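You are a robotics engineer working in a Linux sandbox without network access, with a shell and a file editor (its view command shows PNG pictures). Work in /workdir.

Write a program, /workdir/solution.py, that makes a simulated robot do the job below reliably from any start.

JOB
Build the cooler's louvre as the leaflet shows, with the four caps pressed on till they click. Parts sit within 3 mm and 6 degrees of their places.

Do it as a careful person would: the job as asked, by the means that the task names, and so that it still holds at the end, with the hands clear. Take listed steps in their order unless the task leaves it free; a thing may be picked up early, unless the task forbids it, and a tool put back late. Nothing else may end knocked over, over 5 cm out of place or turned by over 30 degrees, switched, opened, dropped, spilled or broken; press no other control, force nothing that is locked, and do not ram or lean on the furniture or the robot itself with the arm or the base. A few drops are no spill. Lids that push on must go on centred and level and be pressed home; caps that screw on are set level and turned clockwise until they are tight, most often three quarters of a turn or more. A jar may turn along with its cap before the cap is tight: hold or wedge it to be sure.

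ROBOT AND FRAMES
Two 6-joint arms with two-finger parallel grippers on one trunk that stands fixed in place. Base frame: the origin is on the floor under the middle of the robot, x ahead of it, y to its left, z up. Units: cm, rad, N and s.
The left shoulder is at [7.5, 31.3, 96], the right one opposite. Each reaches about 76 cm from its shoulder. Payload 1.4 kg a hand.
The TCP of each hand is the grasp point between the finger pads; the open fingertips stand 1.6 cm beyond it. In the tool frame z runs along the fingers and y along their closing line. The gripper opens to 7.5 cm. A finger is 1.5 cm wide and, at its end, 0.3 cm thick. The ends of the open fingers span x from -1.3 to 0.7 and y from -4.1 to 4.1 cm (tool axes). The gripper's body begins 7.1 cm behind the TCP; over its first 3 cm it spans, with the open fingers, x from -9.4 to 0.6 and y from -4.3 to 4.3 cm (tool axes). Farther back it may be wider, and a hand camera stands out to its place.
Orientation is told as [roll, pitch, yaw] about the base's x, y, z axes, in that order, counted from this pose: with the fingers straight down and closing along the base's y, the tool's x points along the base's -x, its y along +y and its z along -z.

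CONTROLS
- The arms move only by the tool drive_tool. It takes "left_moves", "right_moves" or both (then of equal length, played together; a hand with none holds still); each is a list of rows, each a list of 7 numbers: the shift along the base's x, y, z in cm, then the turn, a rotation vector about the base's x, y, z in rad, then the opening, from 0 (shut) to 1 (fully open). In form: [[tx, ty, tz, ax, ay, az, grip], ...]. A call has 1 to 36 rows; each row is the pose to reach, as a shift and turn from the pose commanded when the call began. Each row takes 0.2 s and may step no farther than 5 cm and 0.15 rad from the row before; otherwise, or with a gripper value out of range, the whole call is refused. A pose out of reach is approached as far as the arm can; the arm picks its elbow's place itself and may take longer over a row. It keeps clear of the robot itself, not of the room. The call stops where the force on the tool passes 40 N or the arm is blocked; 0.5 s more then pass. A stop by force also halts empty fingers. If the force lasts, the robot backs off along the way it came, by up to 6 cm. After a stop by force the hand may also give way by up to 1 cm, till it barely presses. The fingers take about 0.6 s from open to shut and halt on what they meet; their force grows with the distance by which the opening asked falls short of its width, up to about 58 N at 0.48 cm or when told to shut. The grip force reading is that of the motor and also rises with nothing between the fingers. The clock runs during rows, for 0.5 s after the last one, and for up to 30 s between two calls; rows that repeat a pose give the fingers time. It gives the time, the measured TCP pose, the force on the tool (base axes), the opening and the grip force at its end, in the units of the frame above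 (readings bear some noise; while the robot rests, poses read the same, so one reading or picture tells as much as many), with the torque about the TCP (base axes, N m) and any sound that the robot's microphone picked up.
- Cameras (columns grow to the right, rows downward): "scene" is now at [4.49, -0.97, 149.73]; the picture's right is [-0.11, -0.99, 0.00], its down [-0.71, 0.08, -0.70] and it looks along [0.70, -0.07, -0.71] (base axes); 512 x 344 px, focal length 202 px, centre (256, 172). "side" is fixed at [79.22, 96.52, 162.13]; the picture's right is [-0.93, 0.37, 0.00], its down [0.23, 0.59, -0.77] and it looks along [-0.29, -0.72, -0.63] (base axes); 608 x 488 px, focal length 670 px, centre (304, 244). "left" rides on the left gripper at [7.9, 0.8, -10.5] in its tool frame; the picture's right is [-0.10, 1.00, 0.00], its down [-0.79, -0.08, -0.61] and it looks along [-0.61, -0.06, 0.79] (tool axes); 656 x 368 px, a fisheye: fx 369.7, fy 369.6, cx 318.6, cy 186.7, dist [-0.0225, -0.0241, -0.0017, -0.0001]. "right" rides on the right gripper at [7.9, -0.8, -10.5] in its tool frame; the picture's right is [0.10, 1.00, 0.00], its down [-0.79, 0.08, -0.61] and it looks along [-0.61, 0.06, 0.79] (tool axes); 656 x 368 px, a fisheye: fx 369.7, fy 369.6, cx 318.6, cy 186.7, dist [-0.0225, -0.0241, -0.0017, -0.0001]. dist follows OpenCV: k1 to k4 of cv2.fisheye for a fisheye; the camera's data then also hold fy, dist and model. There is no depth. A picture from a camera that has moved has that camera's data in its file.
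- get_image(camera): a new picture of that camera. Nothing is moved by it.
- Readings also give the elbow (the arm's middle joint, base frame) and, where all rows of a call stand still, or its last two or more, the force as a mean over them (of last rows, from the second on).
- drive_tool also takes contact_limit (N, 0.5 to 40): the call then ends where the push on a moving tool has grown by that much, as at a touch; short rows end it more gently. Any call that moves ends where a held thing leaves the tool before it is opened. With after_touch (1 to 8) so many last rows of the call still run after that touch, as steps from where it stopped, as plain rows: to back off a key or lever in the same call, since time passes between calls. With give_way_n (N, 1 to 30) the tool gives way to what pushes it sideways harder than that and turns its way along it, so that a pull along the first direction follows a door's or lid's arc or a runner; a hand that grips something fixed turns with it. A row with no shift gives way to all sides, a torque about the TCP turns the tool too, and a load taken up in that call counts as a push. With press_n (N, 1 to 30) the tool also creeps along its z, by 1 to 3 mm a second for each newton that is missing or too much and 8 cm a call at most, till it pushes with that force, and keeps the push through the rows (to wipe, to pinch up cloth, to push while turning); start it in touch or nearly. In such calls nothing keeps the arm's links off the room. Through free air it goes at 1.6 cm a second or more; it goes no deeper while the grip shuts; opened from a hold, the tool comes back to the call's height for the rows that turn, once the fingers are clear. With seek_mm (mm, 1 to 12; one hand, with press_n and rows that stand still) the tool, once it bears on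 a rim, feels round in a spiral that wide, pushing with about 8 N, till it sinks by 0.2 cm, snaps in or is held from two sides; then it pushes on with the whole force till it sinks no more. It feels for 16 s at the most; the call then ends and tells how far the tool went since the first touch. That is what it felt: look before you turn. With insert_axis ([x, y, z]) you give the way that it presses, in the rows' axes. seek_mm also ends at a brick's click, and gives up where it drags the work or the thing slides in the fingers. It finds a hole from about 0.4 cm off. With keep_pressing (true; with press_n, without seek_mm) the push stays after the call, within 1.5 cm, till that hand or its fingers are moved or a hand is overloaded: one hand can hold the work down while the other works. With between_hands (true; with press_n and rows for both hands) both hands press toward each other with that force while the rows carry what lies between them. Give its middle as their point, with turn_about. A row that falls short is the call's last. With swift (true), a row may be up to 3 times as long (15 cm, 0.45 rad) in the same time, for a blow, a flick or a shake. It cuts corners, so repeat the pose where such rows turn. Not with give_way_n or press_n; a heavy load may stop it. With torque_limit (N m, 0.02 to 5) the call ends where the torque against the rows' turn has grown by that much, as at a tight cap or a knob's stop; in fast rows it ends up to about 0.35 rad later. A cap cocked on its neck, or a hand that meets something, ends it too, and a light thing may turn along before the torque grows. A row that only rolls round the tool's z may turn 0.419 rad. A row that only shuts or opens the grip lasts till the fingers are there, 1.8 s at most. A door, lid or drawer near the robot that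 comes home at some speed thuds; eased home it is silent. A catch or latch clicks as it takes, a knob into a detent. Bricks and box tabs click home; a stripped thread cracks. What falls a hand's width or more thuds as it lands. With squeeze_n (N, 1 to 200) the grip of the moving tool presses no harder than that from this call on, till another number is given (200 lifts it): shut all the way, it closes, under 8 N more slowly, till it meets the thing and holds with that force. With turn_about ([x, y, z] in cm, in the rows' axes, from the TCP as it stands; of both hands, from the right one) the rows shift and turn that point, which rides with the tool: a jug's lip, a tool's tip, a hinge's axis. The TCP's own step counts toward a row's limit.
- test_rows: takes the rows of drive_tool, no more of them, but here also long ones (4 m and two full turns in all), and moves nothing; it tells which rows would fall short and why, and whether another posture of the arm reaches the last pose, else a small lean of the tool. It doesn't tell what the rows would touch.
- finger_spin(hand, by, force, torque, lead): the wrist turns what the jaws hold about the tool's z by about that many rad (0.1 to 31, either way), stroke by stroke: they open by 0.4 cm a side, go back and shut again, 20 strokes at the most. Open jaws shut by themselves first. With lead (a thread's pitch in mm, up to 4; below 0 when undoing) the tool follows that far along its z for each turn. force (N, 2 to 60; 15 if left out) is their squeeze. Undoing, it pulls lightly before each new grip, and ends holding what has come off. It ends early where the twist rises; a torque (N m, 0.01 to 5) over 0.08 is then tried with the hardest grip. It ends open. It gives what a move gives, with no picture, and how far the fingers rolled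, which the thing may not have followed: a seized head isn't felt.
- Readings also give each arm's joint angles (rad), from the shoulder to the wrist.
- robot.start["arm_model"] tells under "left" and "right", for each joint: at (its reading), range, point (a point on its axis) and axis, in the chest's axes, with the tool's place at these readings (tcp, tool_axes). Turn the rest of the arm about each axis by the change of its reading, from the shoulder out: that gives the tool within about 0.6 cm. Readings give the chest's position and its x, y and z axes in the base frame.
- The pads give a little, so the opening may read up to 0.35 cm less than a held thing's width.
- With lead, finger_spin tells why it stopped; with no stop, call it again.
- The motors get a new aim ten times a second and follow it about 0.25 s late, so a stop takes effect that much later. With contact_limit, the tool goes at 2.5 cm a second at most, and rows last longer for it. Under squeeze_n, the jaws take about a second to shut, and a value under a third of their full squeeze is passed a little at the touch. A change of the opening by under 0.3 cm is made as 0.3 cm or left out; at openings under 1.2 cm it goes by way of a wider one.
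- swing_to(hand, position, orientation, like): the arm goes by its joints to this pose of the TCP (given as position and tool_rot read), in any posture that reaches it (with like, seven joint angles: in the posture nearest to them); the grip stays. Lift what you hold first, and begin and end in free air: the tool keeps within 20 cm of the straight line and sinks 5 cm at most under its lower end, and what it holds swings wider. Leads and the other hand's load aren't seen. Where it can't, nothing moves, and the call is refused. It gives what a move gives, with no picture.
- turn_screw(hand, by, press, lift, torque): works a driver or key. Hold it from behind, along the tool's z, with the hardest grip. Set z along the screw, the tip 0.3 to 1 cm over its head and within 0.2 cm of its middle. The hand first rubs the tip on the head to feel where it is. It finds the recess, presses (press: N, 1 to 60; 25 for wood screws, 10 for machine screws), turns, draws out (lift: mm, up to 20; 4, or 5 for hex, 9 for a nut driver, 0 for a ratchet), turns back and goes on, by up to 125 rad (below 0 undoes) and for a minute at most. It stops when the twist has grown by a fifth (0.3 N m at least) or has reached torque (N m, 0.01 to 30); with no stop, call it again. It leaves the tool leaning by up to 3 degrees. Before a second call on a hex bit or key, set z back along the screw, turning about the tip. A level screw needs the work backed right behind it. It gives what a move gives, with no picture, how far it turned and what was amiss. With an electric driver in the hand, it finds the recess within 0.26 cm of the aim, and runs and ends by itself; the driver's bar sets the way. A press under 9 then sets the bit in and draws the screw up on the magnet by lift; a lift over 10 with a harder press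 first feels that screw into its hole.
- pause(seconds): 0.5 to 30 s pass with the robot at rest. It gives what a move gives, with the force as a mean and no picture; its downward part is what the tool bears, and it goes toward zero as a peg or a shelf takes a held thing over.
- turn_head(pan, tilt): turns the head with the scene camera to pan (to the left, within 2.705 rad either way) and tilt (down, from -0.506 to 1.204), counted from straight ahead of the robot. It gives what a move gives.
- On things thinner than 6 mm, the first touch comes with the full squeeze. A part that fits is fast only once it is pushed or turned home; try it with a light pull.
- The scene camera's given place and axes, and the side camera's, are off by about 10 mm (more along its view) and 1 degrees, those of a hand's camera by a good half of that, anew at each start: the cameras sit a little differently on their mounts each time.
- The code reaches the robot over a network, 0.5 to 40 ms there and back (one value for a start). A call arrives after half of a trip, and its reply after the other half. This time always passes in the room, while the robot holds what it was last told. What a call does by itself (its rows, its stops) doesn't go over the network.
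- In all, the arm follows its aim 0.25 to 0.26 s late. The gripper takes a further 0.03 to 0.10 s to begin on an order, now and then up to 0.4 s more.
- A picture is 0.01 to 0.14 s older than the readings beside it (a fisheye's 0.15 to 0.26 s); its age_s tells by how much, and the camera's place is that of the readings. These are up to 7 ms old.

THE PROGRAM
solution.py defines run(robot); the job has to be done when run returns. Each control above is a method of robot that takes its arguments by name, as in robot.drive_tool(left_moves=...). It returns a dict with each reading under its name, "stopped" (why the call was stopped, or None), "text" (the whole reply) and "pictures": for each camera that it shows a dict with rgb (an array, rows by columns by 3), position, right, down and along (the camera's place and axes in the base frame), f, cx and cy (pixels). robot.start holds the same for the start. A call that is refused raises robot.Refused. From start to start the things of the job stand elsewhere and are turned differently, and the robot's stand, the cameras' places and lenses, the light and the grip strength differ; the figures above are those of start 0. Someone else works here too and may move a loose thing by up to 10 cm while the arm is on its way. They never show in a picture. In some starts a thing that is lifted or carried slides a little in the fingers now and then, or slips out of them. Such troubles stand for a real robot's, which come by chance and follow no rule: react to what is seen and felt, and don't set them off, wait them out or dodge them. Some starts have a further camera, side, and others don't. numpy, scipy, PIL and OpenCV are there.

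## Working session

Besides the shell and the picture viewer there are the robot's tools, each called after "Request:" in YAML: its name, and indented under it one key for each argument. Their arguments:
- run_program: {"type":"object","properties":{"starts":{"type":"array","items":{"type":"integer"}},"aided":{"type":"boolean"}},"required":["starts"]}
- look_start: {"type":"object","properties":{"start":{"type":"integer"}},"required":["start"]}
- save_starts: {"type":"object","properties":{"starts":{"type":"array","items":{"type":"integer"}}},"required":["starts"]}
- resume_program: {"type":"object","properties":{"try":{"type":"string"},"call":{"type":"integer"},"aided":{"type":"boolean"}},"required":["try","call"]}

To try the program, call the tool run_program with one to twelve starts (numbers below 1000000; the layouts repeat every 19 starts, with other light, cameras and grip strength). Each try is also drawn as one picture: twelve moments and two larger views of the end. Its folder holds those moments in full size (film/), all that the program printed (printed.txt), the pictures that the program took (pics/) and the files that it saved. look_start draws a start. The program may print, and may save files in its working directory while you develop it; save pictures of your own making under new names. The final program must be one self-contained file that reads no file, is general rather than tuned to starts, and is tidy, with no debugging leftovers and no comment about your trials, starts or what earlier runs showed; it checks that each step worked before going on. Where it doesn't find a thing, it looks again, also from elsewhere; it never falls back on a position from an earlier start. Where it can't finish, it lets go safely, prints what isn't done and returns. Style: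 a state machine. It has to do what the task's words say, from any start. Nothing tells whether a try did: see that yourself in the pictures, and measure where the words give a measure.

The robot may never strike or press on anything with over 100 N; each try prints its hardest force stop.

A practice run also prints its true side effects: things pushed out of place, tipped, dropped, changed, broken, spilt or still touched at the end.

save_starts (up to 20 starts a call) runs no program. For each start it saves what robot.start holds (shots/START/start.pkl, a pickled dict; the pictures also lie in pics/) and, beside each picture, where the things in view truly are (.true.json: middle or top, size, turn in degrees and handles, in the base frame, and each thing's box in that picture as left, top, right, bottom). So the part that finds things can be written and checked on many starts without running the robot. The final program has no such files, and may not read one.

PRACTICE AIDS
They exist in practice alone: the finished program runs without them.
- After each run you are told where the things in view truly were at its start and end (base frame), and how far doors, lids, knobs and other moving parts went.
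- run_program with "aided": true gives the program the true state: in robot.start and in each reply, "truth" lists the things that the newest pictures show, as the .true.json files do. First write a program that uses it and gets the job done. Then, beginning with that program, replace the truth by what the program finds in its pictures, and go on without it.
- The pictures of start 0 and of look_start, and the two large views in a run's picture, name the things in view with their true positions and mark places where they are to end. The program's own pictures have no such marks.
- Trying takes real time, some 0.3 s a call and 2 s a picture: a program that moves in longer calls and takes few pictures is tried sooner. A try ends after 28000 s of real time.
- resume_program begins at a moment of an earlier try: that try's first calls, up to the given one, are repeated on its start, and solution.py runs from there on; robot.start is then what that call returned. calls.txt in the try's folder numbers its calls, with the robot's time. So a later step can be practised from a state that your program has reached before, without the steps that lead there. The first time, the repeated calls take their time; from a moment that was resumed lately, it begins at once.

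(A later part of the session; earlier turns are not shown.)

```bash
cd /workdir && cat src/l_job.py
```

```text
# ---------------------------------------------------------------- the job

WANTED = {VANE: 8, STRIP: 2, LINK_BAR: 1, CAP: 4}
SEATED = 0.5                            # how far from its seat a part may be seen
PATIENCE = 15                           # failed steps after which the job is given up


def tour(world, places):
    """Pictures from these places of both hands."""
    views = []
    for hand in world.hands:
        for place in places:
            travel(world, hand, lookout(hand, *place), 0.0)
            views.append(hand.view())
        travel(world, hand, lookout(hand, *PARKING))
        hand.parked = True
    return views


def peer(world):
    """Pictures of the table just behind the frame, which its far rail hides from the other places."""
    views = []
    for hand in world.hands:
        for middle in (-9, 0, 9):
            points = apply(world.frame.T, grid(middle + span(4, 2), [0], [-0.4])) + 10 * world.bench.away
            if watch(world, hand, points):
                views.append(hand.view())
        park(world, hand)
    return views


def rounds(world):
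    """Pictures of the table, from more and more places."""
    yield tour(world, LOOKOUTS)
    if world.bench:
        yield peer(world)
    yield tour(world, MORE_LOOKOUTS)


def missing(world, kind):
    return WANTED[kind] - len(world.all(kind))


def place_stand(world, views):
    """Finds the stand with its vanes: at the start, or when one of them is lost because it has been moved."""
    old = world.all(STAND)
    standing = [thing for thing in world.things + world.lost[-1:] if thing.place in old]
    if not old or world.lost[-1] in standing:
        slots = [(inv(vane.place.T) @ vane.T)[0, 3] for vane in standing] or SLOTS
        T = find_stand(world, views, slots, *old)
        if T is not None and all(gap(stand.T, T) > 1.2 for stand in old):
            stand = Thing(STAND, T)
            world.things = [thing for thing in world.things if thing not in old + standing]
            world.things += [stand] + [Thing(VANE, T @ pose([x, 0, VANE.foot]), stand) for x in slots]


def take_stock(world, views):
    """Adds the things that the pictures show and that are still missing; True if none is missing then."""
    if missing(world, VANE):
        place_stand(world, views)
    for kind in WANTED:
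        if missing(world, kind) and (kind is not VANE or world.lost):
            world.things += find_loose(world, views, kind, missing(world, kind))
    strips = world.all(STRIP)
    if len(strips) == 2 and not world.all(REST):
        world.things.append(Thing(REST, world.resting(REST, (strips[0].T + strips[1].T)[:3, 3] / 2, yaw_of(strips[0].T))))
    note("found", [len(world.all(kind)) for kind in WANTED], *[f"{c.T[:2, 3]}{getattr(c, 'note', '')}" for c in world.all(CAP)])  #D
    return not any(missing(world, kind) for kind in WANTED)


def seats(world):
    """The frame's seats in the leaflet's order; of a kind, those farthest from the parts come first."""
    places = {VANE: [(x, 0, HANG) for x in SLOTS], LINK_BAR: [(0, 0, 1.75)], STRIP: [(0, s * RAIL, RAIL_TOP) for s in SIDES],
              CAP: grid([-POST, POST], [-RAIL, RAIL], [RAIL_TOP + 1.0])}
    found = []
    for kind, points in places.items():
        source = np.mean([thing.T[:3, 3] for thing in world.all(kind)] + [BASES["right"]], axis=0)
        found += sorted((Place(kind, world.frame.T @ pose(p), True) for p in points),
                        key=lambda place: -np.linalg.norm(place.T[:3, 3] - source))
    return found


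class Job:
    """The state machine: each state does its step and returns the next state."""

    def __init__(self, robot):
        self.robot, self.world = robot, World(robot)
        self.seats, self.shunned = [], []
        self.move = self.goal = self.eyes = None
        self.troubles = self.strokes = self.searches = 0

    def run(self):
        state = self.survey
        while state:
            note("STATE", state.__name__)  #D
            try:
                state = state()
            except (Trouble, self.robot.Refused, np.linalg.LinAlgError) as trouble:
                note("TROUBLE", str(trouble))  #D
                state = self.recover(trouble) if state != self.finish else self.report

    def empty_seats(self):
        return [seat for seat in self.seats if not any(thing.place is seat for thing in self.world.things)]

    # ------------------------------------------------------------ states

    def survey(self):
        """Finds the frame, the table and the parts."""
        world, views = self.world, []
        for more in rounds(world):
            for hand in world.hands * (not world.bench):
                own = [view for view in more if view.hand is hand]
                if not views:
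                    hand.calibrate([hand.first_view] + own[:2])
                for view in own:
                    view.tool = hand.pose_at(view.joints)
                find_frame(world, own)
            views += more
            if world.frame:
                anchor(world, more if world.bench else views + views)
                world.bench = Bench(world, views)
                if take_stock(world, views):
                    break
        if not world.frame:
            print("The frame was not found.")
            return self.report
        self.seats = seats(world)
        return self.choose

    def search(self):
        """Looks again for the parts that are missing."""
        views = []
        self.searches += 1
        for more in rounds(self.world):
            anchor(self.world, more)
            views += more
            if take_stock(self.world, views):
                break
        return self.choose

    def choose(self):
        """Picks the next move: awkward caps are fetched early, then the seats are filled in order."""
        world, empty, self.move = self.world, self.empty_seats(), None
        if not empty or self.troubles > PATIENCE:
            return self.finish
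        planner, seat = Planner(world, self.shunned), empty[0]
        if self.searches < len(world.lost):
            return self.search
        self.move = self.fetching(planner) if seat.kind is not CAP else None
        if not self.move:
            filled = self.seats[:self.seats.index(seat)]
            things = [thing for thing in world.all(seat.kind) if thing.place not in filled]
            if seat.kind is CAP:
                things = [thing for thing in things if thing.place not in self.seats]
            things = lying_at(seat, things) or things
            self.move = cheapest(planner.direct(thing, seat) for thing in things)
            if things and (not self.move or self.move.cost > (EASY if seat.kind is VANE else 7)):
                spots = {VANE: empty[1:], STRIP: rest_spots(world)}.get(seat.kind) or table_spots(world, seat.kind)
                spots = [spot for spot in spots if spot.kind is seat.kind and plausible(world, spot)]
                self.move = cheapest([self.move, planner.by_way_of(things, spots, seat)])
        if self.move:
            m = self.move; note("MOVE", m.thing.kind.name, m.hand.side, m.cost, "lean", m.grip.lean, "tilt", np.degrees(np.arcsin(-m.grip.T[2, 0])), m.thing.T[:2, 3], m.place.T[:2, 3], m.place.seat)  #D
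            return self.take
        if missing(world, seat.kind) and self.searches < len(world.lost) + 2:
            return self.search
        print(f"No {seat.kind.name} that a hand can bring to its seat was found.")
        return self.finish

    def tidied(self):
        """The world as it will be once a strip that is in use has been put back."""
        world = copy.copy(self.world)
        world.things = world.things + ([Thing(STRIP, self.move.place.T)] if self.move else [])
        return world

    def awkward_caps(self, limit):
        """The loose caps whose grip would cost more than that once the other parts are in the frame,
        each with its cost as things stand, the cheapest first."""
        now, later = self.tidied(), self.tidied()
        caps = [cap for cap in now.all(CAP) if cap.place is None]
        for _ in range(2):
            later.things = [t for t in now.things if t.kind not in WANTED] + caps + [Thing(LOUVRE, now.frame.T)]
            caps = [cap for cap in caps if taking_cost(later, cap, cap.T) + 1.5 * cap.misses > limit]
        return sorted(((taking_cost(now, cap, cap.T) + 1.5 * cap.misses, cap) for cap in caps), key=lambda pair: pair[0])

    def fetching(self, planner):
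        """A move that brings an awkward cap to a better place: by hand if that is safe, else with a strip.
        Where neither will do, the caps beside it are cleared away first."""
        def by_hand(cap):
            return cheapest(planner.direct(cap, spot) for spot in table_spots(world, CAP, 5))

        def clearing(cap):
            beside = [c for c in world.all(CAP) if c.place is None and 0 < gap(c.T, cap.T) < 13]
            return cheapest(by_hand(c) for c in beside if taking_cost(world, c, c.T) + 1.5 * c.misses <= HARD)

        world, awkward = self.world, self.awkward_caps(EASY)
        move = by_hand(awkward[0][1]) if awkward and awkward[0][0] <= HARD else None
        for cost, cap in self.awkward_caps(HARD) if awkward and not move else []:
            move = move or (cost > HARD and self.strokes < 14 and planner.sweeping(cap)) or clearing(cap) or by_hand(cap)
        return move

    def take(self):
        take(self.world, self.move)
        return self.sweep if self.move.sweeps else self.carry

    def sweep(self):
        """With a strip in hand, sweeps a cap that no hand can take well."""
        world, move = self.world, self.move
        self.strokes += 1
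        for cost, cap in self.awkward_caps(HARD):
            if cost > HARD and self.strokes < 16:
                ways = lanes(self.tidied(), cap)
                stroke = best_stroke(world, move.hand, move.thing, cap, ways, inv(move.thing.grip)[None], np.zeros(1))
                if stroke:
                    note("STROKE", cost, cap.T[:2, 3], stroke.cost, yaw_of(stroke.lane) / DEG, stroke.length, np.degrees(np.arcsin(abs(stroke.plough[2, 0]))))  #D
                    cap.misses = 0
                    sweep(world, move, stroke)
                    return self.sweep
        return self.carry

    def carry(self):
        self.goal, self.eyes = bring(self.world, self.move)
        return self.set_in

    def set_in(self):
        set_in(self.world, self.eyes, self.move, self.goal)
        return self.press if self.move.place.seat and self.move.thing.kind is CAP else self.release

    def press(self):
        """Presses a cap on till it clicks; without a click, only a look can tell that it is home."""
        hand = self.move.hand
        for attempt in range(2):
            press_home(hand)
            if hand.clicked:
                return self.release
        note("NO CLICK")  #D
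        behold(self.world, self.eyes, self.move)
        hand.clicked = misses(self.move.thing, self.goal)[0, 2] < 0.15
        if not hand.clicked:
            raise Trouble("the cap did not click home")
        return self.release

    def release(self):
        move = self.move
        let_go(move)
        if move.place.seat and move.thing.kind is CAP and not move.hand.clicked:
            raise Trouble("the cap came loose again")
        if not check_place(self.world, self.eyes, move.thing, self.goal, SEATED if move.place.seat else np.inf):
            raise Trouble(f"the {move.thing.kind.name} does not sit in its seat")
        move.thing.place = move.place
        move.thing.T = self.goal if move.place.seat else slid(self.goal, move.thing.T)
        return self.choose

    def recover(self, trouble):
        """The state to go on with after a step has failed."""
        print(f"A step failed: {trouble}.")
        self.troubles += 1
        move = self.move
        if isinstance(trouble, Lost):
            self.world.forget(trouble.thing)
        if not move or self.troubles > 2 * PATIENCE:
            return self.choose
        if not isinstance(trouble, Lost):
            self.shunned.append((move.hand, move.grip))
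            move.thing.misses += 1
        if move.hand.load and move.place is move.origin:
            return self.set_down
        return self.back_off

    def back_off(self):
        """Draws the hand up; what it still holds goes back to where it was taken."""
        move = self.move
        move.hand.slide(shifted(move.hand.T, LIFT * EZ), 0.8)
        move.place, move.sweeps = move.origin, False
        if move.hand.load:
            return self.carry
        park(self.world, move.hand)
        return self.choose

    def set_down(self):
        """Lets go of a thing that can't be put back, on whatever lies under it."""
        move, self.move = self.move, None
        put_down(self.world, move)
        self.world.forget(move.thing)
        return self.choose

    def finish(self):
        for hand in self.world.hands * bool(self.world.bench):
            park(self.world, hand)
        return self.report

    def report(self):
        left = [seat.kind.name for seat in self.empty_seats()]
        if left or not self.seats:
            print("Not done:", ", ".join(f"{left.count(name)} x {name}" for name in dict.fromkeys(left)) or "everything")
        else:
            print("The louvre is built.")


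def run(robot):
    Job(robot).run()
```

```bash
cd /workdir && cat src/a_geom.py src/b_shape.py src/c_view.py src/d_fit.py
```

```text
import copy
import re

import cv2
import numpy as np
from scipy import ndimage
from scipy.spatial import ConvexHull, cKDTree
from scipy.spatial.distance import cdist
from scipy.spatial.transform import Rotation

# ---------------------------------------------------------------- rigid poses

EX, EY, EZ = np.eye(3)
DOWN = np.diag([-1.0, 1.0, -1.0])      # the tool's axes at roll = pitch = yaw = 0
DEG = np.pi / 180


def unit(v):
    return v / np.maximum(np.linalg.norm(v, axis=-1, keepdims=True), 1e-12)


def turn(vector):
    return cv2.Rodrigues(np.array(vector, float))[0]


def turn_of(rot):
    return Rotation.from_matrix(rot).as_rotvec()


def pose(position=(0, 0, 0), rot=None):
    T = np.eye(4)
    T[:3, 3] = position
    if rot is not None:
        T[:3, :3] = rot
    return T


def level(position, yaw=0.0):
    return pose(position, turn(EZ * yaw))


def inv(T):
    return pose(-T[:3, :3].T @ T[:3, 3], T[:3, :3].T)


def apply(T, points):
    if T.ndim == 2:
        return np.asarray(points, float) @ T[:3, :3].T + T[:3, 3]
    return points @ np.swapaxes(T[..., :3, :3], -1, -2) + T[..., None, :3, 3]


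def nudge(step):
    """The pose for six numbers: a shift and a rotation vector."""
    return pose(step[:3], turn(step[3:]))


def step_of(T):
    return np.r_[T[:3, 3], turn_of(T[:3, :3])]


def shifted(T, shift):
    T = T.copy()
    T[..., :3, 3] += shift
    return T


def change(start, end):
    """The shift and turn from one pose to another, in the base's axes."""
    return np.r_[end[:3, 3] - start[:3, 3], turn_of(end[:3, :3] @ start[:3, :3].T)]


def changed(T, step):
    return pose(T[:3, 3] + step[:3], turn(step[3:]) @ T[:3, :3])


def gap(T, other):
    return np.linalg.norm((T - other)[:3, 3])


def slid(T, toward):
    """T, moved as near to another pose as sliding on a level plane can bring it."""
    return changed(T, change(T, toward) * [1, 1, 0, 0, 0, 1])


def yaw_of(T):
    return np.arctan2(T[1, 0], T[0, 0])


def wrap(angle, period=2 * np.pi):
    return (angle + period / 2) % period - period / 2


def grid(*axes):
    return np.stack(np.meshgrid(*axes, indexing="ij"), -1).reshape(-1, len(axes))


def span(half, step):
    n = int(round(half / step))
    return np.arange(-n, n + 1) * step


# ---------------------------------------------------------------- solid models

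def box(low, high):
    return grid(*zip(low, high))


def prism(outline, axis, low, high):
    return np.array([np.insert(np.array(p, float), axis, c) for p in outline for c in (low, high)])


class Shape:
    """A union of convex blocks (corner lists) and rods (end, end, radius), with its edges."""

    def __init__(self, blocks, rods=(), rings=(), pitch=0.2):
        self.rods = [(np.array(a, float), np.array(b, float), r) for a, b, r in rods]
        self.pitch = pitch
        angles = np.arange(10) * np.pi / 5
        round_blocks = [np.vstack([self.circle(end, b - a, r, angles)[0] for end in (a, b)])
                        for a, b, r in self.rods]
        self.blocks = [np.unique(np.array(b, float), axis=0) for b in blocks] + round_blocks
        planes = [np.unique(ConvexHull(b).equations.round(5), axis=0) for b in self.blocks]
        self.planes = np.vstack(planes).astype(np.float32)
        self.firsts = np.cumsum([0] + [len(p) for p in planes[:-1]])
        self.corners = np.vstack(self.blocks)
        solid = self.blocks[:len(blocks)] or self.blocks
        self.core = np.vstack([0.6 * b + 0.4 * b.mean(0) for b in solid])
        points, tangents = [np.zeros((0, 3))], [np.zeros((0, 3))]
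        for corners, faces in zip(self.blocks[:len(blocks)], planes):
            on = np.abs(corners @ faces[:, :3].T + faces[:, 3]) < 1e-3
            for i, j in zip(*np.nonzero(np.triu(on.astype(int) @ on.T >= 2, 1))):
                line, way = self._line(corners[i], corners[j])
                n1, n2 = faces[on[i] & on[j], :3][:2]
                if n1 @ n2 < 0.95:
                    keep = self._is_crease(line, way[0], n1, n2)
                    points.append(line[keep])
                    tangents.append(way[keep])
        for centre, axis, r in list(rings) + [(e, b - a, r) for a, b, r in self.rods for e in (a, b)]:
            count = max(10, int(2 * np.pi * r / pitch))
            line, way = self.circle(centre, axis, r, np.arange(count) * 2 * np.pi / count)
            points.append(line)
            tangents.append(way)
        self.points, self.tangents = np.vstack(points), np.vstack(tangents)

    @staticmethod
    def circle(centre, axis, radius, angles):
        axis = unit(np.array(axis, float))
        u = unit(np.cross(axis, np.eye(3)[np.argmin(np.abs(axis))]))
        out = np.outer(np.cos(angles), u) + np.outer(np.sin(angles), np.cross(axis, u))
        return centre + radius * out, np.cross(axis, out)

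    def _line(self, a, b):
        count = max(1, int(np.linalg.norm(b - a) / self.pitch))
        part = (np.arange(count) + 0.5) / count
        return a + np.outer(part, b - a), np.tile(unit(b - a), (count, 1))

    def _is_crease(self, line, way, n1, n2):
        """False where a neighbouring block buries the edge or continues its face."""
        out = np.linalg.solve(np.array([n1, n2, way]), [[1, 1, -1], [1, -1, 1], [0, 0, 0]]).T
        filled = sum((self.depth(line + 0.02 * o) < 0).astype(int) for o in out)
        return filled % 2 == 0

    def depth(self, points):
        """About the distance of points from the solid, negative inside."""
        return np.maximum.reduceat(points @ self.planes[:, :3].T + self.planes[:, 3], self.firsts, 1).min(1)

    def edges(self, eye):
        """Points and directions along all creases and the rods' outlines as seen from eye."""
        points, tangents = [self.points], [self.tangents]
        for a, b, r in self.rods:
            side = r * unit(np.cross(b - a, eye - a))
            for s in (side, -side):
                line, way = self._line(a + s, b + s)
                points.append(line)
                tangents.append(way)
        return np.vstack(points), np.vstack(tangents)

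    def hides(self, eye, points, margin=-0.015):
        """Whether the solid, grown by margin, lies between eye and each point."""
        normals = self.planes[:, :3]
        room = (margin - self.planes[:, 3] - normals @ eye).astype(np.float32)
        rate = (points - eye).astype(np.float32) @ normals.T
        rate[np.abs(rate) < 1e-7] = 1e-7
        t = room / rate
        enter = np.maximum.reduceat(np.where(rate < 0, t, 0), self.firsts, 1)
        leave = np.minimum.reduceat(np.where(rate > 0, t, 1), self.firsts, 1)
        return (np.maximum(enter, 0) < np.minimum(leave, 1)).any(1)


class Wire:
    """Straight edges alone: (end, end, number of points)."""

    def __init__(self, lines):
        self.points = np.vstack([np.linspace(a, b, n) for a, b, n in lines])
        self.tangents = np.vstack([np.tile(unit(np.subtract(b, a)), (n, 1)) for a, b, n in lines])

    def edges(self, eye):
        return self.points, self.tangents

    def hides(self, eye, points, margin):
        return np.zeros(len(points), bool)


# ---------------------------------------------------------------- pictures

GAMMA = 1.6                             # a blurred edge is steepest at its true place in brightness to this power


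def ramp(value, zero, one):
    return np.clip((value - zero) / (one - zero), 0, 1)


class Picture:
    """One fisheye picture of a hand camera; points are in the camera's axes."""

    def __init__(self, data):
        self.rgb = np.asarray(data["rgb"])
        self.focal = np.float32([data["f"], data["fy"]])
        self.centre = np.float32([data["cx"], data["cy"]])
        self.dist = [float(k) for k in data["dist"]]
        self.size = np.array(self.rgb.shape[1::-1])
        self.tone = np.log(cv2.GaussianBlur(np.float32(self.rgb), (0, 0), 0.7) + 25)
        self.light = cv2.GaussianBlur(np.float32(self.rgb) ** GAMMA, (0, 0), 0.7)
        self._responses, self._likeness = {}, {}

    def _bend(self, angle):
        k, t = self.dist, angle * angle
        return 1 + t * (k[0] + t * (k[1] + t * (k[2] + t * k[3])))

    def project(self, points):
        radius = np.sqrt(points[..., 0] ** 2 + points[..., 1] ** 2 + 1e-12)
        angle = np.arctan2(radius, points[..., 2])
        scale = angle * self._bend(np.minimum(angle, 1.3)) / radius
        return points[..., :2] * scale[..., None] * self.focal + self.centre

    def rays(self, pixels):
        flat = (np.asarray(pixels, float) - self.centre) / self.focal
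        bent = np.maximum(np.linalg.norm(flat, axis=-1), 1e-9)
        angle = bent
        for _ in range(6):
            angle = bent / self._bend(angle)
        return np.concatenate([flat * (np.sin(angle) / bent)[..., None], np.cos(angle)[..., None]], -1)

    def inside(self, pixels, border=3):
        within = (pixels > border) & (pixels < np.float32(self.size - 1 - border))
        return within[..., 0] & within[..., 1]

    @staticmethod
    def sample(image, pixels):
        shape = pixels.shape[:-1]
        flat = pixels.reshape(len(pixels), -1, 2).astype(np.float32)
        values = cv2.remap(image, flat[..., 0], flat[..., 1], cv2.INTER_LINEAR, borderMode=cv2.BORDER_REPLICATE)
        return values.reshape(shape + image.shape[2:])

    def response(self, blur=0):
        """For eight directions, how much each pixel looks like an edge across that direction."""
        if blur not in self._responses:
            if blur:
                layers = [cv2.GaussianBlur(cv2.dilate(np.float32(m), np.ones((3, 3))), (0, 0), blur) for m in self.response()]
            else:
                gx, gy = (cv2.Sobel(self.tone, cv2.CV_32F, *order, scale=0.125) for order in ((1, 0), (0, 1)))
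                xx, xy, yy = ((a * b).mean(2) for a, b in ((gx, gx), (gx, gy), (gy, gy)))
                floor = 0.012 ** 2 + 3 * np.median(xx + yy)
                across = (np.cos(a) ** 2 * xx + np.sin(2 * a) * xy + np.sin(a) ** 2 * yy
                          for a in np.arange(8) * np.pi / 8)
                layers = [np.maximum(3 * part - 2 * (xx + yy), 0) / (xx + yy + floor) for part in across]
            self._responses[blur] = np.array(layers, np.float16)
        return self._responses[blur]

    def likeness(self, colour):
        """From 0 to 1, how well each pixel has that colour, judged against the table's wood."""
        if not self._likeness:
            red, green, blue = np.moveaxis(self.tone, -1, 0)
            warm = red - blue
            near = np.s_[:self.size[1] * 2 // 3]
            wood = warm[near] > min(0.25, np.percentile(warm[near], 70))
            wood_warm, wood_red, wood_green = (np.median(m[near][wood]) for m in (warm, red, green))
            plain = ramp(warm, 0.7 * wood_warm, 0.35 * wood_warm) * ramp(warm, -0.45, -0.3)
            blueness = ramp(warm, -0.2, -0.45)
            self._likeness = {
                "blue": blueness,
                "orange": ramp(warm - wood_warm, 0.15, 0.45) * ramp(red - wood_red, -0.25, 0.05),
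                "white": plain * ramp(green - wood_green, 0.0, 0.35),
                "cream": ramp(warm, 1.1 * wood_warm, 0.6 * wood_warm) * ramp(green - wood_green, 0.0, 0.3),
                "grey": plain * ramp(green - wood_green, 0.65, 0.4),
                "black": plain * ramp(red - wood_red, -0.25, -0.55) * (1 - cv2.dilate(blueness, np.ones((5, 5)))),
                "wood": ramp(warm, 0.4 * wood_warm, 0.7 * wood_warm)}
        return self._likeness[colour].astype(np.float32)

    def find_edges(self, pixels, normals, reach):
        """Along each normal, the offset in pixels of the likeliest edge, and a weight from 0 to 1."""
        steps = span(reach + 1.0, 0.5)
        lines = pixels[:, None] + steps[:, None] * normals[:, None]
        along = (normals[:, ::-1] * [1, -1])[:, None]
        profile = sum(self.sample(self.light, lines + k * along) for k in (-1.2, 0, 1.2)) / 3
        mean = profile.mean(1, keepdims=True) + 1
        profile = profile / (GAMMA * mean * (1 + 25 / mean ** (1 / GAMMA)))
        slope = np.sqrt(((profile[:, 2:] - profile[:, :-2]) ** 2).mean(2))
        before, middle, after = slope[:, :-2], slope[:, 1:-1], slope[:, 2:]
        steps = steps[2:-2]
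        strength = middle ** 2 / (middle ** 2 + 0.025 ** 2) * ((middle >= before) & (middle >= after))
        best = np.argmax(strength * np.sqrt(middle) * np.exp(-1.5 * (steps / reach) ** 2), 1)
        pick = np.arange(len(best)), best
        curve = np.minimum(before[pick] - 2 * middle[pick] + after[pick], -1e-9)
        fine = np.clip(0.25 * (before[pick] - after[pick]) / curve, -0.25, 0.25)
        return steps[best] + fine, strength[pick]


# ---------------------------------------------------------------- fitting models to pictures

def direction(normals):
    """Which of eight directions in the picture each normal has."""
    return np.round(np.arctan2(normals[:, 1], normals[:, 0]) * 8 / np.pi).astype(int) % 8


class Sight:
    """A shape at a pose in a picture's camera axes; one that is not used only hides the others."""

    def __init__(self, picture, shape, T, used=True, margin=-0.015, colour=None, weight=1.0):
        self.picture, self.shape, self.T = picture, shape, T
        self.used, self.margin, self.colour, self.weight = used, margin, colour, weight

    def hides(self, points, margin=None):
        back = inv(self.T)
        return self.shape.hides(back[:3, 3], apply(back, points), self.margin if margin is None else margin)

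    def in_view(self, points, sights):
        """Which of the points (shape's axes) lie in the picture, with no other shape before them."""
        seen = apply(self.T, points)
        free = (seen[:, 2] > 1) & self.picture.inside(self.picture.project(seen))
        for other in sights:
            if other.picture is self.picture and other is not self and free.any():
                free[free] = ~other.hides(seen[free])
        return free

    def outline(self, sights, most=700):
        """The visible edge points (shape's axes) and their normals in the picture."""
        picture, most = self.picture, int(most * self.weight)
        points, tangents = self.shape.edges(inv(self.T)[:3, 3])
        seen = apply(self.T, points)
        pixels = picture.project(seen)
        way = picture.project(apply(self.T, points + 0.05 * tangents)) - pixels
        size = 0.05 * picture.focal[0] / np.linalg.norm(seen, axis=1)
        index = np.nonzero((seen[:, 2] > 1) & picture.inside(pixels) & (np.linalg.norm(way, axis=1) > 0.15 * size))[0]
        index = index[::max(1, len(index) // (4 * most))]
        if len(index):
            index = index[~self.hides(seen[index], -0.015)]
        index = index[self.in_view(points[index], sights)]
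        normals = unit(way[index, ::-1] * [1, -1])
        if len(index) > 1:
            i, j = cKDTree(pixels[index]).query_pairs(3.0, output_type="ndarray").T
            apart = np.abs(((pixels[index[i]] - pixels[index[j]]) * normals[i]).sum(1))
            twin = (np.abs((normals[i] * normals[j]).sum(1)) > 0.85) & (apart > 0.8) & (apart < 2.0)
            single = ~np.isin(np.arange(len(index)), np.r_[i[twin], j[twin]])
            if single.mean() > 0.3:
                index, normals = index[single], normals[single]
        keep = np.unique(np.linspace(0, len(index) - 1, min(most, len(index))).astype(int))
        return points[index[keep]], normals[keep]

    def pixels(self, points):
        return self.picture.project(apply(self.T, points))

    def ends_score(self, sights, axis, shifts):
        """How well a long shape's ends lie on the picture, for each shift along its axis."""
        points, normals = self.outline(sights)
        along = points @ axis
        way = unit(self.pixels(points + 0.05 * axis) - self.pixels(points))
        ends = (np.abs((way * normals).sum(1)) > 0.4) & (np.abs(along) > 0.7 * (self.shape.corners @ axis).max())
        if not ends.any():
            return np.zeros(len(shifts))
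        moved, outward = points[ends] + shifts[:, None, None] * axis, 0.25 * np.sign(along[ends, None]) * axis
        u, v = np.moveaxis(np.clip(self.pixels(moved) + 0.5, 0, self.picture.size - 1).astype(int), -1, 0)
        inner, outer = (self.picture.sample(self.picture.likeness(self.colour), self.pixels(moved - s * outward)) for s in SIDES)
        return (self.picture.response(0.8)[direction(normals[ends]), v, u] + 0.7 * (inner - outer)).sum(1)


def search(scene, start, offsets, blur, most=120):
    """How well scene(start + offset) lies on its pictures, for each offset; shifts are taken as linear."""
    sights = scene(start)
    moved = [scene(start + 1e-3 * e) if offsets[:, k].any() else sights for k, e in enumerate(np.eye(len(start)))]
    batches = np.array_split(offsets.astype(np.float32), len(offsets) // 1000 + 1)

    def mean_on(n, points, layers, which, unseen):
        """For each offset, the mean of a layer for each point at the pixel where that point shows."""
        picture, seen, means = sights[n].picture, apply(sights[n].T, points), []
        rates = np.array([(apply(m[n].T, points) - seen) / 1e-3 for m in moved], np.float32)
        for batch in batches:
            pixels = picture.project(seen.astype(np.float32) + np.tensordot(batch, rates, 1))
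            u, v = np.moveaxis(np.clip(pixels + 0.5, 0, np.float32(picture.size - 1)).astype(np.int32), -1, 0)
            means.append(np.where(picture.inside(pixels, 1), layers[which, v, u], np.float32(unseen)).mean(1, np.float32))
        return np.concatenate(means)

    total, count = np.zeros(len(offsets)), 0
    for n, sight in enumerate(sights):
        points, normals = sight.outline(sights, most) if sight.used else ((), ())
        if len(points) < 4:
            continue
        score = mean_on(n, points, sight.picture.response(blur), direction(normals), 0.2)
        core = sight.shape.core[sight.in_view(sight.shape.core, sights)][:most] if sight.colour else ()
        if len(core):
            score += 0.4 * mean_on(n, core, sight.picture.likeness(sight.colour)[None], 0, 0.5)
        total += len(points) * score
        count += len(points)
    return total / max(count, 1)


def home_in(scene, start, sigma, tries=4000):
    """The numbers, within a few sigma of start, at which the scene lies best on its pictures."""
    random = np.random.default_rng(0)
    x = start
    for scale, blur, count in ((1.2, 3.0, tries), (0.4, 1.5, tries // 3), (0.15, 0.8, tries // 5)):
        offsets = random.standard_normal((count, len(x))) * sigma * scale
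        offsets[0] = 0
        strain = (((x + offsets - start) / np.maximum(sigma, 1e-6)) ** 2).sum(1)
        x = x + offsets[np.argmax(search(scene, x, offsets, blur) - 0.002 * strain)]
    return x


class Fit:
    """Adjusts the numbers x of scene(x) till its shapes lie on the edges of their pictures.

    Beforehand x is zero, give or take sigma. Afterwards `match` tells for each sight the share
    of its edge points that lie on an edge, and `count` how many there are."""

    def __init__(self, scene, sigma, start=None, reaches=(4, 3, 2, 2, 1.5)):
        sigma = np.asarray(sigma, float)
        x = np.zeros(len(sigma)) if start is None else np.array(start, float)
        outlines = None
        for stage, reach in enumerate(reaches):
            sights = scene(x)
            if stage % 2 == 0:
                outlines = {n: s.outline(sights) for n, s in enumerate(sights) if s.used}
            moved = [scene(x + 1e-4 * e) for e in np.eye(len(x))]
            self.match, self.count = np.zeros(len(sights)), np.zeros(len(sights), int)
            rows, misses, weights = [np.zeros((0, len(x)))], [[]], [[]]
            for n, (points, normals) in outlines.items():
                if len(points) < 4:
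                    continue
                pixels = sights[n].pixels(points)
                miss, weight = sights[n].picture.find_edges(pixels, normals, max(reach, 2.0))
                rates = [((m[n].pixels(points) - pixels) * normals).sum(1) / 1e-4 for m in moved]
                self.match[n], self.count[n] = np.mean(weight * (np.abs(miss) < 1.0)), len(points)
                rows.append(np.array(rates).T)
                misses.append(miss)
                alike = np.abs(normals @ normals.T) > 0.92
                weights.append(weight * sights[n].weight ** 2 / (1 + alike.sum(1) / 20))
            rows, misses, weights = np.vstack(rows), np.hstack(misses), np.hstack(weights)
            step = np.zeros(len(x))
            for _ in range(5):
                trust = weights / (1 + ((misses - rows @ step) / (0.35 * reach)) ** 2) ** 2 / 0.4 ** 2
                self.information = rows.T @ (trust[:, None] * rows) + np.diag(sigma ** -2.0)
                step = np.linalg.solve(self.information, rows.T @ (trust * misses) - x / sigma ** 2)
            x = x + step
        self.x, self.sights = x, scene(x)
        self.covariance = np.linalg.inv(self.information)
        shares = self.count * [sight.weight for sight in self.sights]
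        self.quality = self.match @ shares / max(shares.sum(), 1)
```

```bash
cd /workdir && cat src/f_parts.py src/g_hand.py
```

```text
# ---------------------------------------------------------------- the parts (cm, each from the middle of its foot)

SIDES = (1, -1)
SLOTS = (np.arange(8) - 3.5) * 2.8      # the vanes' places along the frame
RAIL, RAIL_TOP = 7.5, 3.9               # the rails' middle lines, across the frame, and their height
POST, POST_TOP = 12.2, 6.1              # the posts' places along the rails, and their height
PIN = 2.6                               # the height of a vane's pins over its foot
HANG = 0.75                             # the height of a seated vane's foot in the frame
BOARD = 0.6                             # the jig's board under the frame
TABLE_GUESS = 74.0                      # where the search for the frame begins
HALF_TURN = level((0, 0, 0), np.pi)


class Kind:
    """A sort of thing: shape and colour for pictures, boxes to keep clear of, and its foot's height at rest."""

    def __init__(self, name, shape, colour, boxes, foot):
        self.name, self.shape, self.colour, self.foot = name, shape, colour, foot
        boxes = np.sort(np.array(boxes, float), axis=1)
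        self.middles, self.halves = boxes.mean(1), (boxes[:, 1] - boxes[:, 0]) / 2
        self.hull = box(boxes[:, 0].min(0), boxes[:, 1].max(0))
        self.axis = np.eye(3)[np.argmax(self.hull[-1] - self.hull[0])]
        self.sight_points = grid(*(a + (b - a) * np.array([0, 0.04, 0.15, 0.5, 0.85, 0.96, 1] if b - a > 6 else [0, 1])
                                   for a, b in zip(*self.hull[[0, -1]])))
        self.skin = np.vstack([grid(*(np.linspace(a, b, int((b - a) / 2.5) + 2) for a, b in zip(*ends)))
                               for ends in boxes])

    def distance(self, points):
        out = np.abs(points[:, None] - self.middles) - self.halves
        return (np.linalg.norm(np.maximum(out, 0), axis=2) + np.minimum(out.max(2), 0)).min(1)


def frame_kind():
    blocks, rods = [], []
    boxes = [((-15.0, -9.8, -BOARD), (15.0, 9.8, 0.0))]
    for s in SIDES:
        blocks.append(box((-13.4, s * 6.8, 0), (13.4, s * 8.2, 3.1)))
        for a, b in zip(np.r_[-13.4, SLOTS + 0.31], np.r_[SLOTS - 0.31, 13.4]):
            first = [(a, RAIL_TOP)] if a == -13.4 else [(a, RAIL_TOP - 0.2), (a + 0.2, RAIL_TOP)]
            last = [(b, RAIL_TOP)] if b == 13.4 else [(b, RAIL_TOP - 0.2), (b - 0.2, RAIL_TOP)]
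            blocks.append(prism([(a, 3.1), (b, 3.1)] + first + last, 1, s * 6.8, s * 8.2))
        blocks.append(box((s * 12.4, -6.8, 0), (s * 13.4, 6.8, 3.5)))
        rods += [((t * POST, s * RAIL, RAIL_TOP), (t * POST, s * RAIL, POST_TOP - 0.12), 0.275) for t in SIDES]
        boxes += [((-13.4, s * 6.8, 0), (13.4, s * 8.2, RAIL_TOP)), ((s * 12.4, -8.2, 0), (s * 13.4, 8.2, 3.5)),
                  ((-15.0, s * 8.2, 0), (15.0, s * 9.8, 1.1)), ((s * 13.4, -9.8, 0), (s * 15.0, 9.8, 1.1))]
        boxes += [((t * POST - 0.3, s * RAIL - 0.3, 0), (t * POST + 0.3, s * RAIL + 0.3, POST_TOP)) for t in SIDES]
    return Kind("frame", Shape(blocks, rods, pitch=0.25), "grey", boxes, BOARD)


def vane_kind():
    blocks = [box((-0.15, -6.62, 0), (0.15, 6.62, 1.8))]
    blocks += [prism([(s * 0.7, 1.8), (s * 6.62, 1.8), (s * 6.62, 3.4), (s * 0.9, 3.4), (s * 0.7, 3.2)], 0, -0.15, 0.15)
               for s in SIDES]
    rods = [((0, s * 6.62, PIN), (0, s * 8.1, PIN), 0.27) for s in SIDES]
    boxes = [((-0.15, -6.6, 0), (0.15, 6.6, 3.4)), ((-0.25, -8.1, 2.35), (0.25, 8.1, 2.85))]
    return Kind("vane", Shape(blocks, rods, pitch=0.15), "cream", boxes, 0.6)


def link_kind():
    body, knob = ((-10.8, -0.6, 0), (10.8, 0.6, 2.0)), ((-0.95, -0.55, 2.0), (0.95, 0.55, 4.2))
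    blocks = [box((-10.8, -0.6, 0.8), body[1]), box(*knob)]
    blocks += [box((a, -0.6, 0), (b, 0.6, 0.8)) for a, b in zip(np.r_[-10.8, SLOTS + 0.2], np.r_[SLOTS - 0.2, 10.8])]
    return Kind("link bar", Shape(blocks), "orange", [body, knob], 0.0)


def strip_kind():
    body = (-13.0, -0.7, 0), (13.0, 0.7, 1.0)
    shape = Shape([box((-12.985, -0.685, 0.015), (12.985, 0.685, 0.985))], rings=[((s * POST, 0, 1.0), EZ, 0.32) for s in SIDES], pitch=0.12)
    shape.core = grid(span(12, 1.0), [0.0], [0.5])
    return Kind("keeper strip", shape, "blue", [body], 1.2)


FRAME, VANE, LINK_BAR, STRIP = frame_kind(), vane_kind(), link_kind(), strip_kind()
CAP = Kind("cap", Shape([], [((0, 0, 0), (0, 0, 1.43), 0.8)], pitch=0.1), "black",
           [((-0.75, -0.75, 0), (0.75, 0.75, 1.6))], 0.0)
LOUVRE = Kind("louvre", None, None, [((-13.4, -8.2, 0), (13.4, 8.2, 5.2))], BOARD)
STAND = Kind("vane stand", None, None, [((-11.5, -5.0, 0), (11.5, 5.0, 1.5))], 0.0)
REST = Kind("strip rest", None, None,
            [((s * 6.5, -4.5, 0), (s * 7.5, 4.5, 1.2)) for s in SIDES] + [((-7, -0.5, 0), (7, 0.5, 1.2))], 0.0)
TRUNK = Kind("robot's trunk", None, None, [((-20, -60, 60), (16.2, 60, 86.4)), ((-6, -6, 86), (6, 6, 150))] +
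             [((0, s * 23.7, 86), (12.4, s * 36.3, 98.2)) for s in SIDES], 0.0)


# ---------------------------------------------------------------- the gripper (tool axes)

FULL = 7.5                              # the widest opening
# A finger's cross-sections: z, how far it reaches back along x, and its thickness.
FINGER = np.array([(1.6, -0.6, 0.15), (1.3, -1.3, 0.2), (-1.04, -2.94, 0.62), (-5.13, -5.8, 2.32), (-6.0, -6.4, 2.32)])
FRONT = 0.68
CAMERA = np.array([8.4, 0.0, -12.6])    # the middle of its housing
FINGER_SHAPES = [Shape([np.vstack([box((back, 0, z), (FRONT, s * thick, z)) for z, back, thick in sections])
                        for sections in (FINGER[:3], FINGER[2:])], pitch=9) for s in SIDES]
CARRIAGE_SHAPE = Shape([box((-9.4, -6.2, -9.0), (0.75, 6.2, -5.9))], pitch=9)
BODY_SHAPE = Shape([], [((-4.4, 0, -8.0), (-4.4, 0, -22.0), 4.2), ((0, 0, -12.0), (9.0, 0, -10.5), 1.3)], pitch=9)


def finger_edges(width):
    """The edges of the fingers that their own camera sees plainly."""
    lines = [((FRONT, 0.2, 1.28), (FRONT, 0.58, -0.83), 16), ((FRONT, 0.72, -1.286), (FRONT, 2.066, -4.516), 24),
             ((FRONT, 0.045, 1.6), (FRONT, 0.1, 1.6), 2)]
    if width > 3:
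        lines.append(((-1.7, 0.006, 0.76), (-4.783, 0.048, -3.72), 24))
    return Wire([((a + EY * width / 2) * [1, s, 1], (b + EY * width / 2) * [1, s, 1], n)
                 for a, b, n in lines for s in SIDES])


# ---------------------------------------------------------------- an arm with its gripper and camera

RUN_UP = np.array([0.022, 0.03, 0.024, -0.034, -0.034, 0.026])       # more than friction and backlash take up
# A way's last rows: the share of the run-up still to go, and the share of the descent made.
ENDING = np.array([[1, 1, 0.65, 0.35, 0.15, 0.04, 0, 0, 0, 0, 0, 0], [0, 0, 0, 0, 0.1, 0.25, 0.45, 0.65, 0.8, 0.92, 1, 1]])
STIFFNESS = np.array([80.0, 80.0, 80.0, 15.0, 15.0, 15.0])           # N m per radian


class Trouble(Exception):
    """A step did not work."""


class Lost(Trouble):
    """A thing is not where it was thought to be."""

    def __init__(self, thing, what):
        super().__init__(f"the {thing.kind.name} {what}")
        self.thing = thing


def off_trunk(T):
    """The room between the hand's camera and the robot's trunk, for poses of the tool as they are read."""
    return TRUNK.distance(apply(T, CAMERA[None]).reshape(-1, 3)).reshape(T.shape[:-2]) - 2.3


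class ArmModel:
    """How the true arms depart from their readings, learnt from sightings of the frame.

    For each arm: six joint offsets, two sags and a shift; for both: the trunk's shift and turn."""

    MEAN = [0, 0.003, -0.015, 0.02, 0, 0, 0.008, 0.003, 0, 0, 0]
    SIGMA = [0.015, 0.012, 0.02, 0.03, 0.03, 0.06, 0.008, 0.01, 0.25, 0.25, 0.25]
    PLAY = np.array([0.15, 0.15, 0.15, 0.008, 0.008, 0.008])         # what the model leaves over

    def __init__(self):
        self.x = np.r_[self.MEAN, self.MEAN, np.zeros(4)]
        self.doubt = np.diag(np.r_[self.SIGMA, self.SIGMA, 4, 4, 2, 0.06] ** 2)

    @staticmethod
    def _terms(side, joints, x):
        own = x[:11] if side == "left" else x[11:22]
        lean = np.sin(np.cumsum(joints[..., 1:4], -1))
        offsets = own[:6] + 0 * joints
        offsets[..., 1] += own[6] * (lean @ [1.0, 0.7, 0.2] - 1.2)
        offsets[..., 3] += own[7] * lean[..., 2]
        return offsets, level(x[22:25] + own[8:], x[25])

    def pose_at(self, side, joints, x=None):
        """The tool's true poses for these readings of the joints."""
        offsets, trunk = self._terms(side, joints, self.x if x is None else x)
        return trunk @ forward(side, joints + offsets)

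    def bones(self, side, joints):
        offsets, trunk = self._terms(side, joints, self.x)
        return apply(trunk, skeleton(side, joints + offsets))

    def joints_for(self, side, T):
        """The joints' readings for true poses, and the room to spare in cm (negative out of reach)."""
        joints, spare = inverse(side, inv(self._terms(side, np.zeros(6), self.x)[1]) @ T)
        joints = joints - self._terms(side, joints, self.x)[0]
        room = np.minimum(joints - LOWEST, HIGHEST - joints)[..., [0, 1, 3, 4, 5]].min(-1)
        return joints, np.min([spare, 25 * (room - 0.04), off_trunk(forward(side, joints)) - 0.8], axis=0)

    def learn(self, side, joints, T, covariance):
        """Takes in that the tool truly stood at T at these readings."""
        x = self.x
        for _ in range(2):
            back = inv(self.pose_at(side, joints, x))
            rates = np.array([step_of(back @ self.pose_at(side, joints, x + 1e-5 * e)) for e in np.eye(len(x))]).T / 1e-5
            spread = rates @ self.doubt @ rates.T + covariance + np.diag(self.PLAY ** 2)
            gain = self.doubt @ rates.T @ np.linalg.inv(spread)
            x = self.x + gain @ (step_of(back @ T) + rates @ (x - self.x))
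        self.x = x
        self.doubt += np.diag((0.02 * np.r_[self.SIGMA, self.SIGMA, np.zeros(4)]) ** 2) - gain @ rates @ self.doubt


def gripper_sights(picture, T, width):
    """A gripper as things that hide, with T the tool's pose in the camera's axes."""
    fingers = [Sight(picture, shape, T @ pose(EY * s * width / 2), False, 0.1) for s, shape in zip(SIDES, FINGER_SHAPES)]
    return fingers + [Sight(picture, CARRIAGE_SHAPE, T, False, 0.1)]


class View:
    """A picture with the joints, the tool's pose and the opening that go with it."""

    def __init__(self, hand, data):
        self.hand, self.picture = hand, Picture(data)
        self.joints, self.tool, self.width = hand.joints, hand.T, hand.width
        self._free = None

    @property
    def camera(self):
        return self.tool @ self.hand.mount

    def gripper(self):
        """The camera's own gripper, as things that hide."""
        return gripper_sights(self.picture, inv(self.hand.mount), self.width)

    def free(self, pixels):
        """Whether pixels lie in the picture and beside the gripper."""
        if self._free is None:
            size = self.picture.size
            rays = 30 * self.picture.rays(grid(np.arange(2, size[1], 4), np.arange(2, size[0], 4))[:, ::-1])
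            self._free = np.float32(~np.any([s.hides(rays, 0.2) for s in self.gripper()], 0)).reshape(size[::-1] // 4)
        return (self.picture.sample(self._free, (pixels - 2) / 4) > 0.99) & self.picture.inside(pixels)


class Hand:
    """T is the tool's true pose as best known; aim is the pose that the robot was last told;
    clicked: whether the last catch that was heard took, rather than let go."""

    def __init__(self, robot, side, model):
        self.robot, self.side, self.model = robot, side, model
        self.residual, self.lag = np.eye(4), np.zeros(6)
        self.opening, self.load, self.parked, self.clicked = FULL, None, False, False
        self.take(robot.start)
        self.aim = self.read
        data = robot.start["pictures"][side]
        axes = Rotation.from_matrix(np.transpose([data["right"], data["down"], data["along"]])).as_matrix()
        self.mount = inv(self.read) @ pose(data["position"], axes)
        self.first_view = View(self, data)

    def take(self, reply):
        def reading(name):
            return np.array(reply[f"{self.side}_{name}"])

        self.reply = reply
        self.read = pose(reading("position"), Rotation.from_euler("xyz", reading("tool_rot")).as_matrix() @ DOWN)
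        self.joints = inverse(self.side, self.read)[0]
        self.width = float(reading("width"))
        self.force = reading("mean force" if f"{self.side}_mean force" in reply else "wrist_force")  #D
        for sound in re.findall("snap|click|pop", str(reply.get("heard"))):
            self.clicked = sound != "pop"

    # ------------------------------------------------------------ readings against truth

    def pose_at(self, joints):
        return self.model.pose_at(self.side, joints)

    def joints_for(self, T):
        return self.model.joints_for(self.side, T)

    @property
    def T(self):
        return self.pose_at(self.joints) @ self.residual

    def calibrate(self, views):
        """Finds the camera's place on the hand from the fingers' edges."""
        wires = [finger_edges(view.width) for view in views]

        def scene(x):
            return [Sight(view.picture, wire, inv(self.mount @ nudge(x))) for view, wire in zip(views, wires)]

        x = np.zeros(6)
        for steps, blur in ((((1.6, 0.16), (1.2, 0.12), (2.4, 0.4)), 3.0), (((0.3, 0.05), (0.2, 0.04), (0.6, 0.15)), 0.8)):
            offsets = grid(*(span(*s) for s in steps), [0], [0], [0])
            x = x + offsets[np.argmax(search(scene, x, offsets, blur))]
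        fit = Fit(scene, [0.6, 0.6, 1.0, 0.008, 0.008, 0.008], x, reaches=(6, 5, 4, 3, 2, 2))
        if fit.quality > 0.35:
            self.mount = self.mount @ nudge(fit.x)
        return fit.quality

    # ------------------------------------------------------------ pictures

    def view(self):
        return View(self, self.robot.get_image(camera=self.side)["pictures"][self.side])

    # ------------------------------------------------------------ moving

    def play(self, rows, openings=None, **options):
        """Sends poses as rows; False if the robot stopped short."""
        openings = np.broadcast_to(self.opening if openings is None else openings, len(rows))
        for first in range(0, len(rows), 36):
            part = slice(first, first + 36)
            moves = [[*change(self.aim, T).tolist(), float(w / FULL)] for T, w in zip(rows[part], openings[part])]
            self.take(self.robot.drive_tool(**{f"{self.side}_moves": moves}, **options))
            self.aim, self.opening = rows[part][-1], float(openings[part][-1])
            short = re.search(r"row (\d+): .*short by ([\d.]+) cm and ([\d.]+) rad", self.reply["text"])
            if short or self.reply["stopped"]: note("STOP", self.side, self.reply["stopped"], short and short[0])  #D
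            if self.reply["stopped"]:
                self.aim = self.read
                if self.load and "left the tool" in self.reply["stopped"]:
                    raise Lost(self.load, "slipped out of the fingers")
                return False
            if short:
                row = rows[part][int(short[1]) - 1]
                toward = unit(change(row, self.read).reshape(2, 3))
                self.aim = changed(row, np.r_[toward[0] * float(short[2]), toward[1] * float(short[3])])
                return False
        return True

    def _aim_for(self, T):
        """The joints to ask for, so that the tool truly comes to rest at T."""
        read = forward(self.side, self.joints_for(T @ inv(self.residual))[0])
        return np.clip(inverse(self.side, changed(read, self.lag), 0.13)[0], LOWEST + 0.01, HIGHEST - 0.01)

    def _rows(self, stations, pace):
        """Rows from the present aim through joint stations, easing in and out, pace cm a row at most."""
        stations = np.vstack([inverse(self.side, self.aim)[0], stations])
        dense = np.vstack([np.linspace(a, b, 12, endpoint=False) for a, b in zip(stations, stations[1:])] + [stations[-1]])
        T = forward(self.side, dense)
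        steps = np.maximum(np.linalg.norm(np.diff(T[:, :3, 3], axis=0), axis=1),
                           25 * np.linalg.norm(np.diff(T[:, :3, :3], axis=0), axis=(1, 2))) + 1e-6
        way = np.r_[0, np.cumsum(steps)]
        count = int(way[-1] / pace) + 1
        speed = np.minimum(1, (np.minimum(np.arange(count + 2), np.arange(count + 2)[::-1]) + 1) / 2.5)
        marks = np.cumsum(speed) / speed.sum() * way[-1]
        return np.array([np.interp(marks, way, column) for column in dense.T]).T

    def settle(self, T, via=(), opening=None, drop=0.0):
        """Goes to T by way of joint stations, the last `drop` cm straight down. Every joint ends its way in
        the same sense each time, so that friction and backlash leave the same lag, which is allowed for.
        An arm that is blocked goes back the way it came."""
        top, goal = self._aim_for(shifted(T, drop * EZ)), self._aim_for(T)
        if drop and self.T[2, 3] < T[2, 3] + drop - 0.3:
            via = [top]
        behind, down = ENDING[:, :None if drop else 7]
        ending = np.clip(top - np.outer(behind, RUN_UP) + np.outer(down, goal - top), LOWEST + 0.005, HIGHEST - 0.005)
        way = np.vstack([self.joints, self._rows([*via, ending[0]], 4.0), ending[1:]])
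        done = self.play(forward(self.side, way[1:]), opening)
        if not done and (self.reply["stopped"] or "would meet" in self.reply["text"]):
            reached = np.argmin(np.linalg.norm(way - self.joints, axis=1))
            self.play(forward(self.side, self._rows(way[max(reached - 1, 0)::-1], 3.0)))
        lag = change(self.read, self.aim)
        if done and np.linalg.norm(lag[:3]) < 1.6:
            news = lag - self.lag
            self.lag = self.lag + news * (1.0 if np.linalg.norm(news[:3]) > 0.45 else 0.45)
        return done

    def home(self, T, points, tolerance, drop):
        """Settles at T again and again, till the readings put the points (tool axes) close enough."""
        for attempt in range(8):
            self.settle(T, drop=drop)
            miss = np.abs(apply(self.T, points) - apply(T, points)).max(0)
            if miss[:2].max() < tolerance * (1 + attempt / 8) and miss[2] < 0.18:
                break
        note("home", attempt + 1, miss)  #D

    def press(self, force):
        """Asks each joint for as much more as it gives under that downward force (N)."""
        joints = inverse(self.side, self.aim)[0]
        more = jacobian(self.side, self.joints)[:, 2] * -force / 100 / STIFFNESS
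        count = int(abs(force) / 2.5) + 1
        return self.play(forward(self.side, joints + np.outer(np.minimum(np.arange(1, count + 3) / count, 1), more)))

    def slide(self, T, pace=0.5, opening=None):
        """Goes to T in a straight line."""
        start = self.aim
        step = change(start, forward(self.side, self._aim_for(T)))
        count = int(max(np.linalg.norm(step[:3]), 30 * np.linalg.norm(step[3:])) / pace) + 1
        return self.play([changed(start, step * min(1, k / count)) for k in range(1, count + 2)], opening)

    def follow(self, T):
        """Goes straight to T in short steps, each allowing for the lag that the last one left; False if it is held up."""
        start, step = self.T, change(self.T, T)
        count = int(np.linalg.norm(step[:3]) / 0.7) + 1
        for k in range(1, count + 1):
            if not self.slide(changed(start, step * k / count), 0.3) or gap(self.read, self.aim) > 2.5:
                return False
            self.lag = change(self.read, self.aim)
        return True

    def grip(self, opening, **options):
        return self.play([self.aim] * 2, opening, **options)
```

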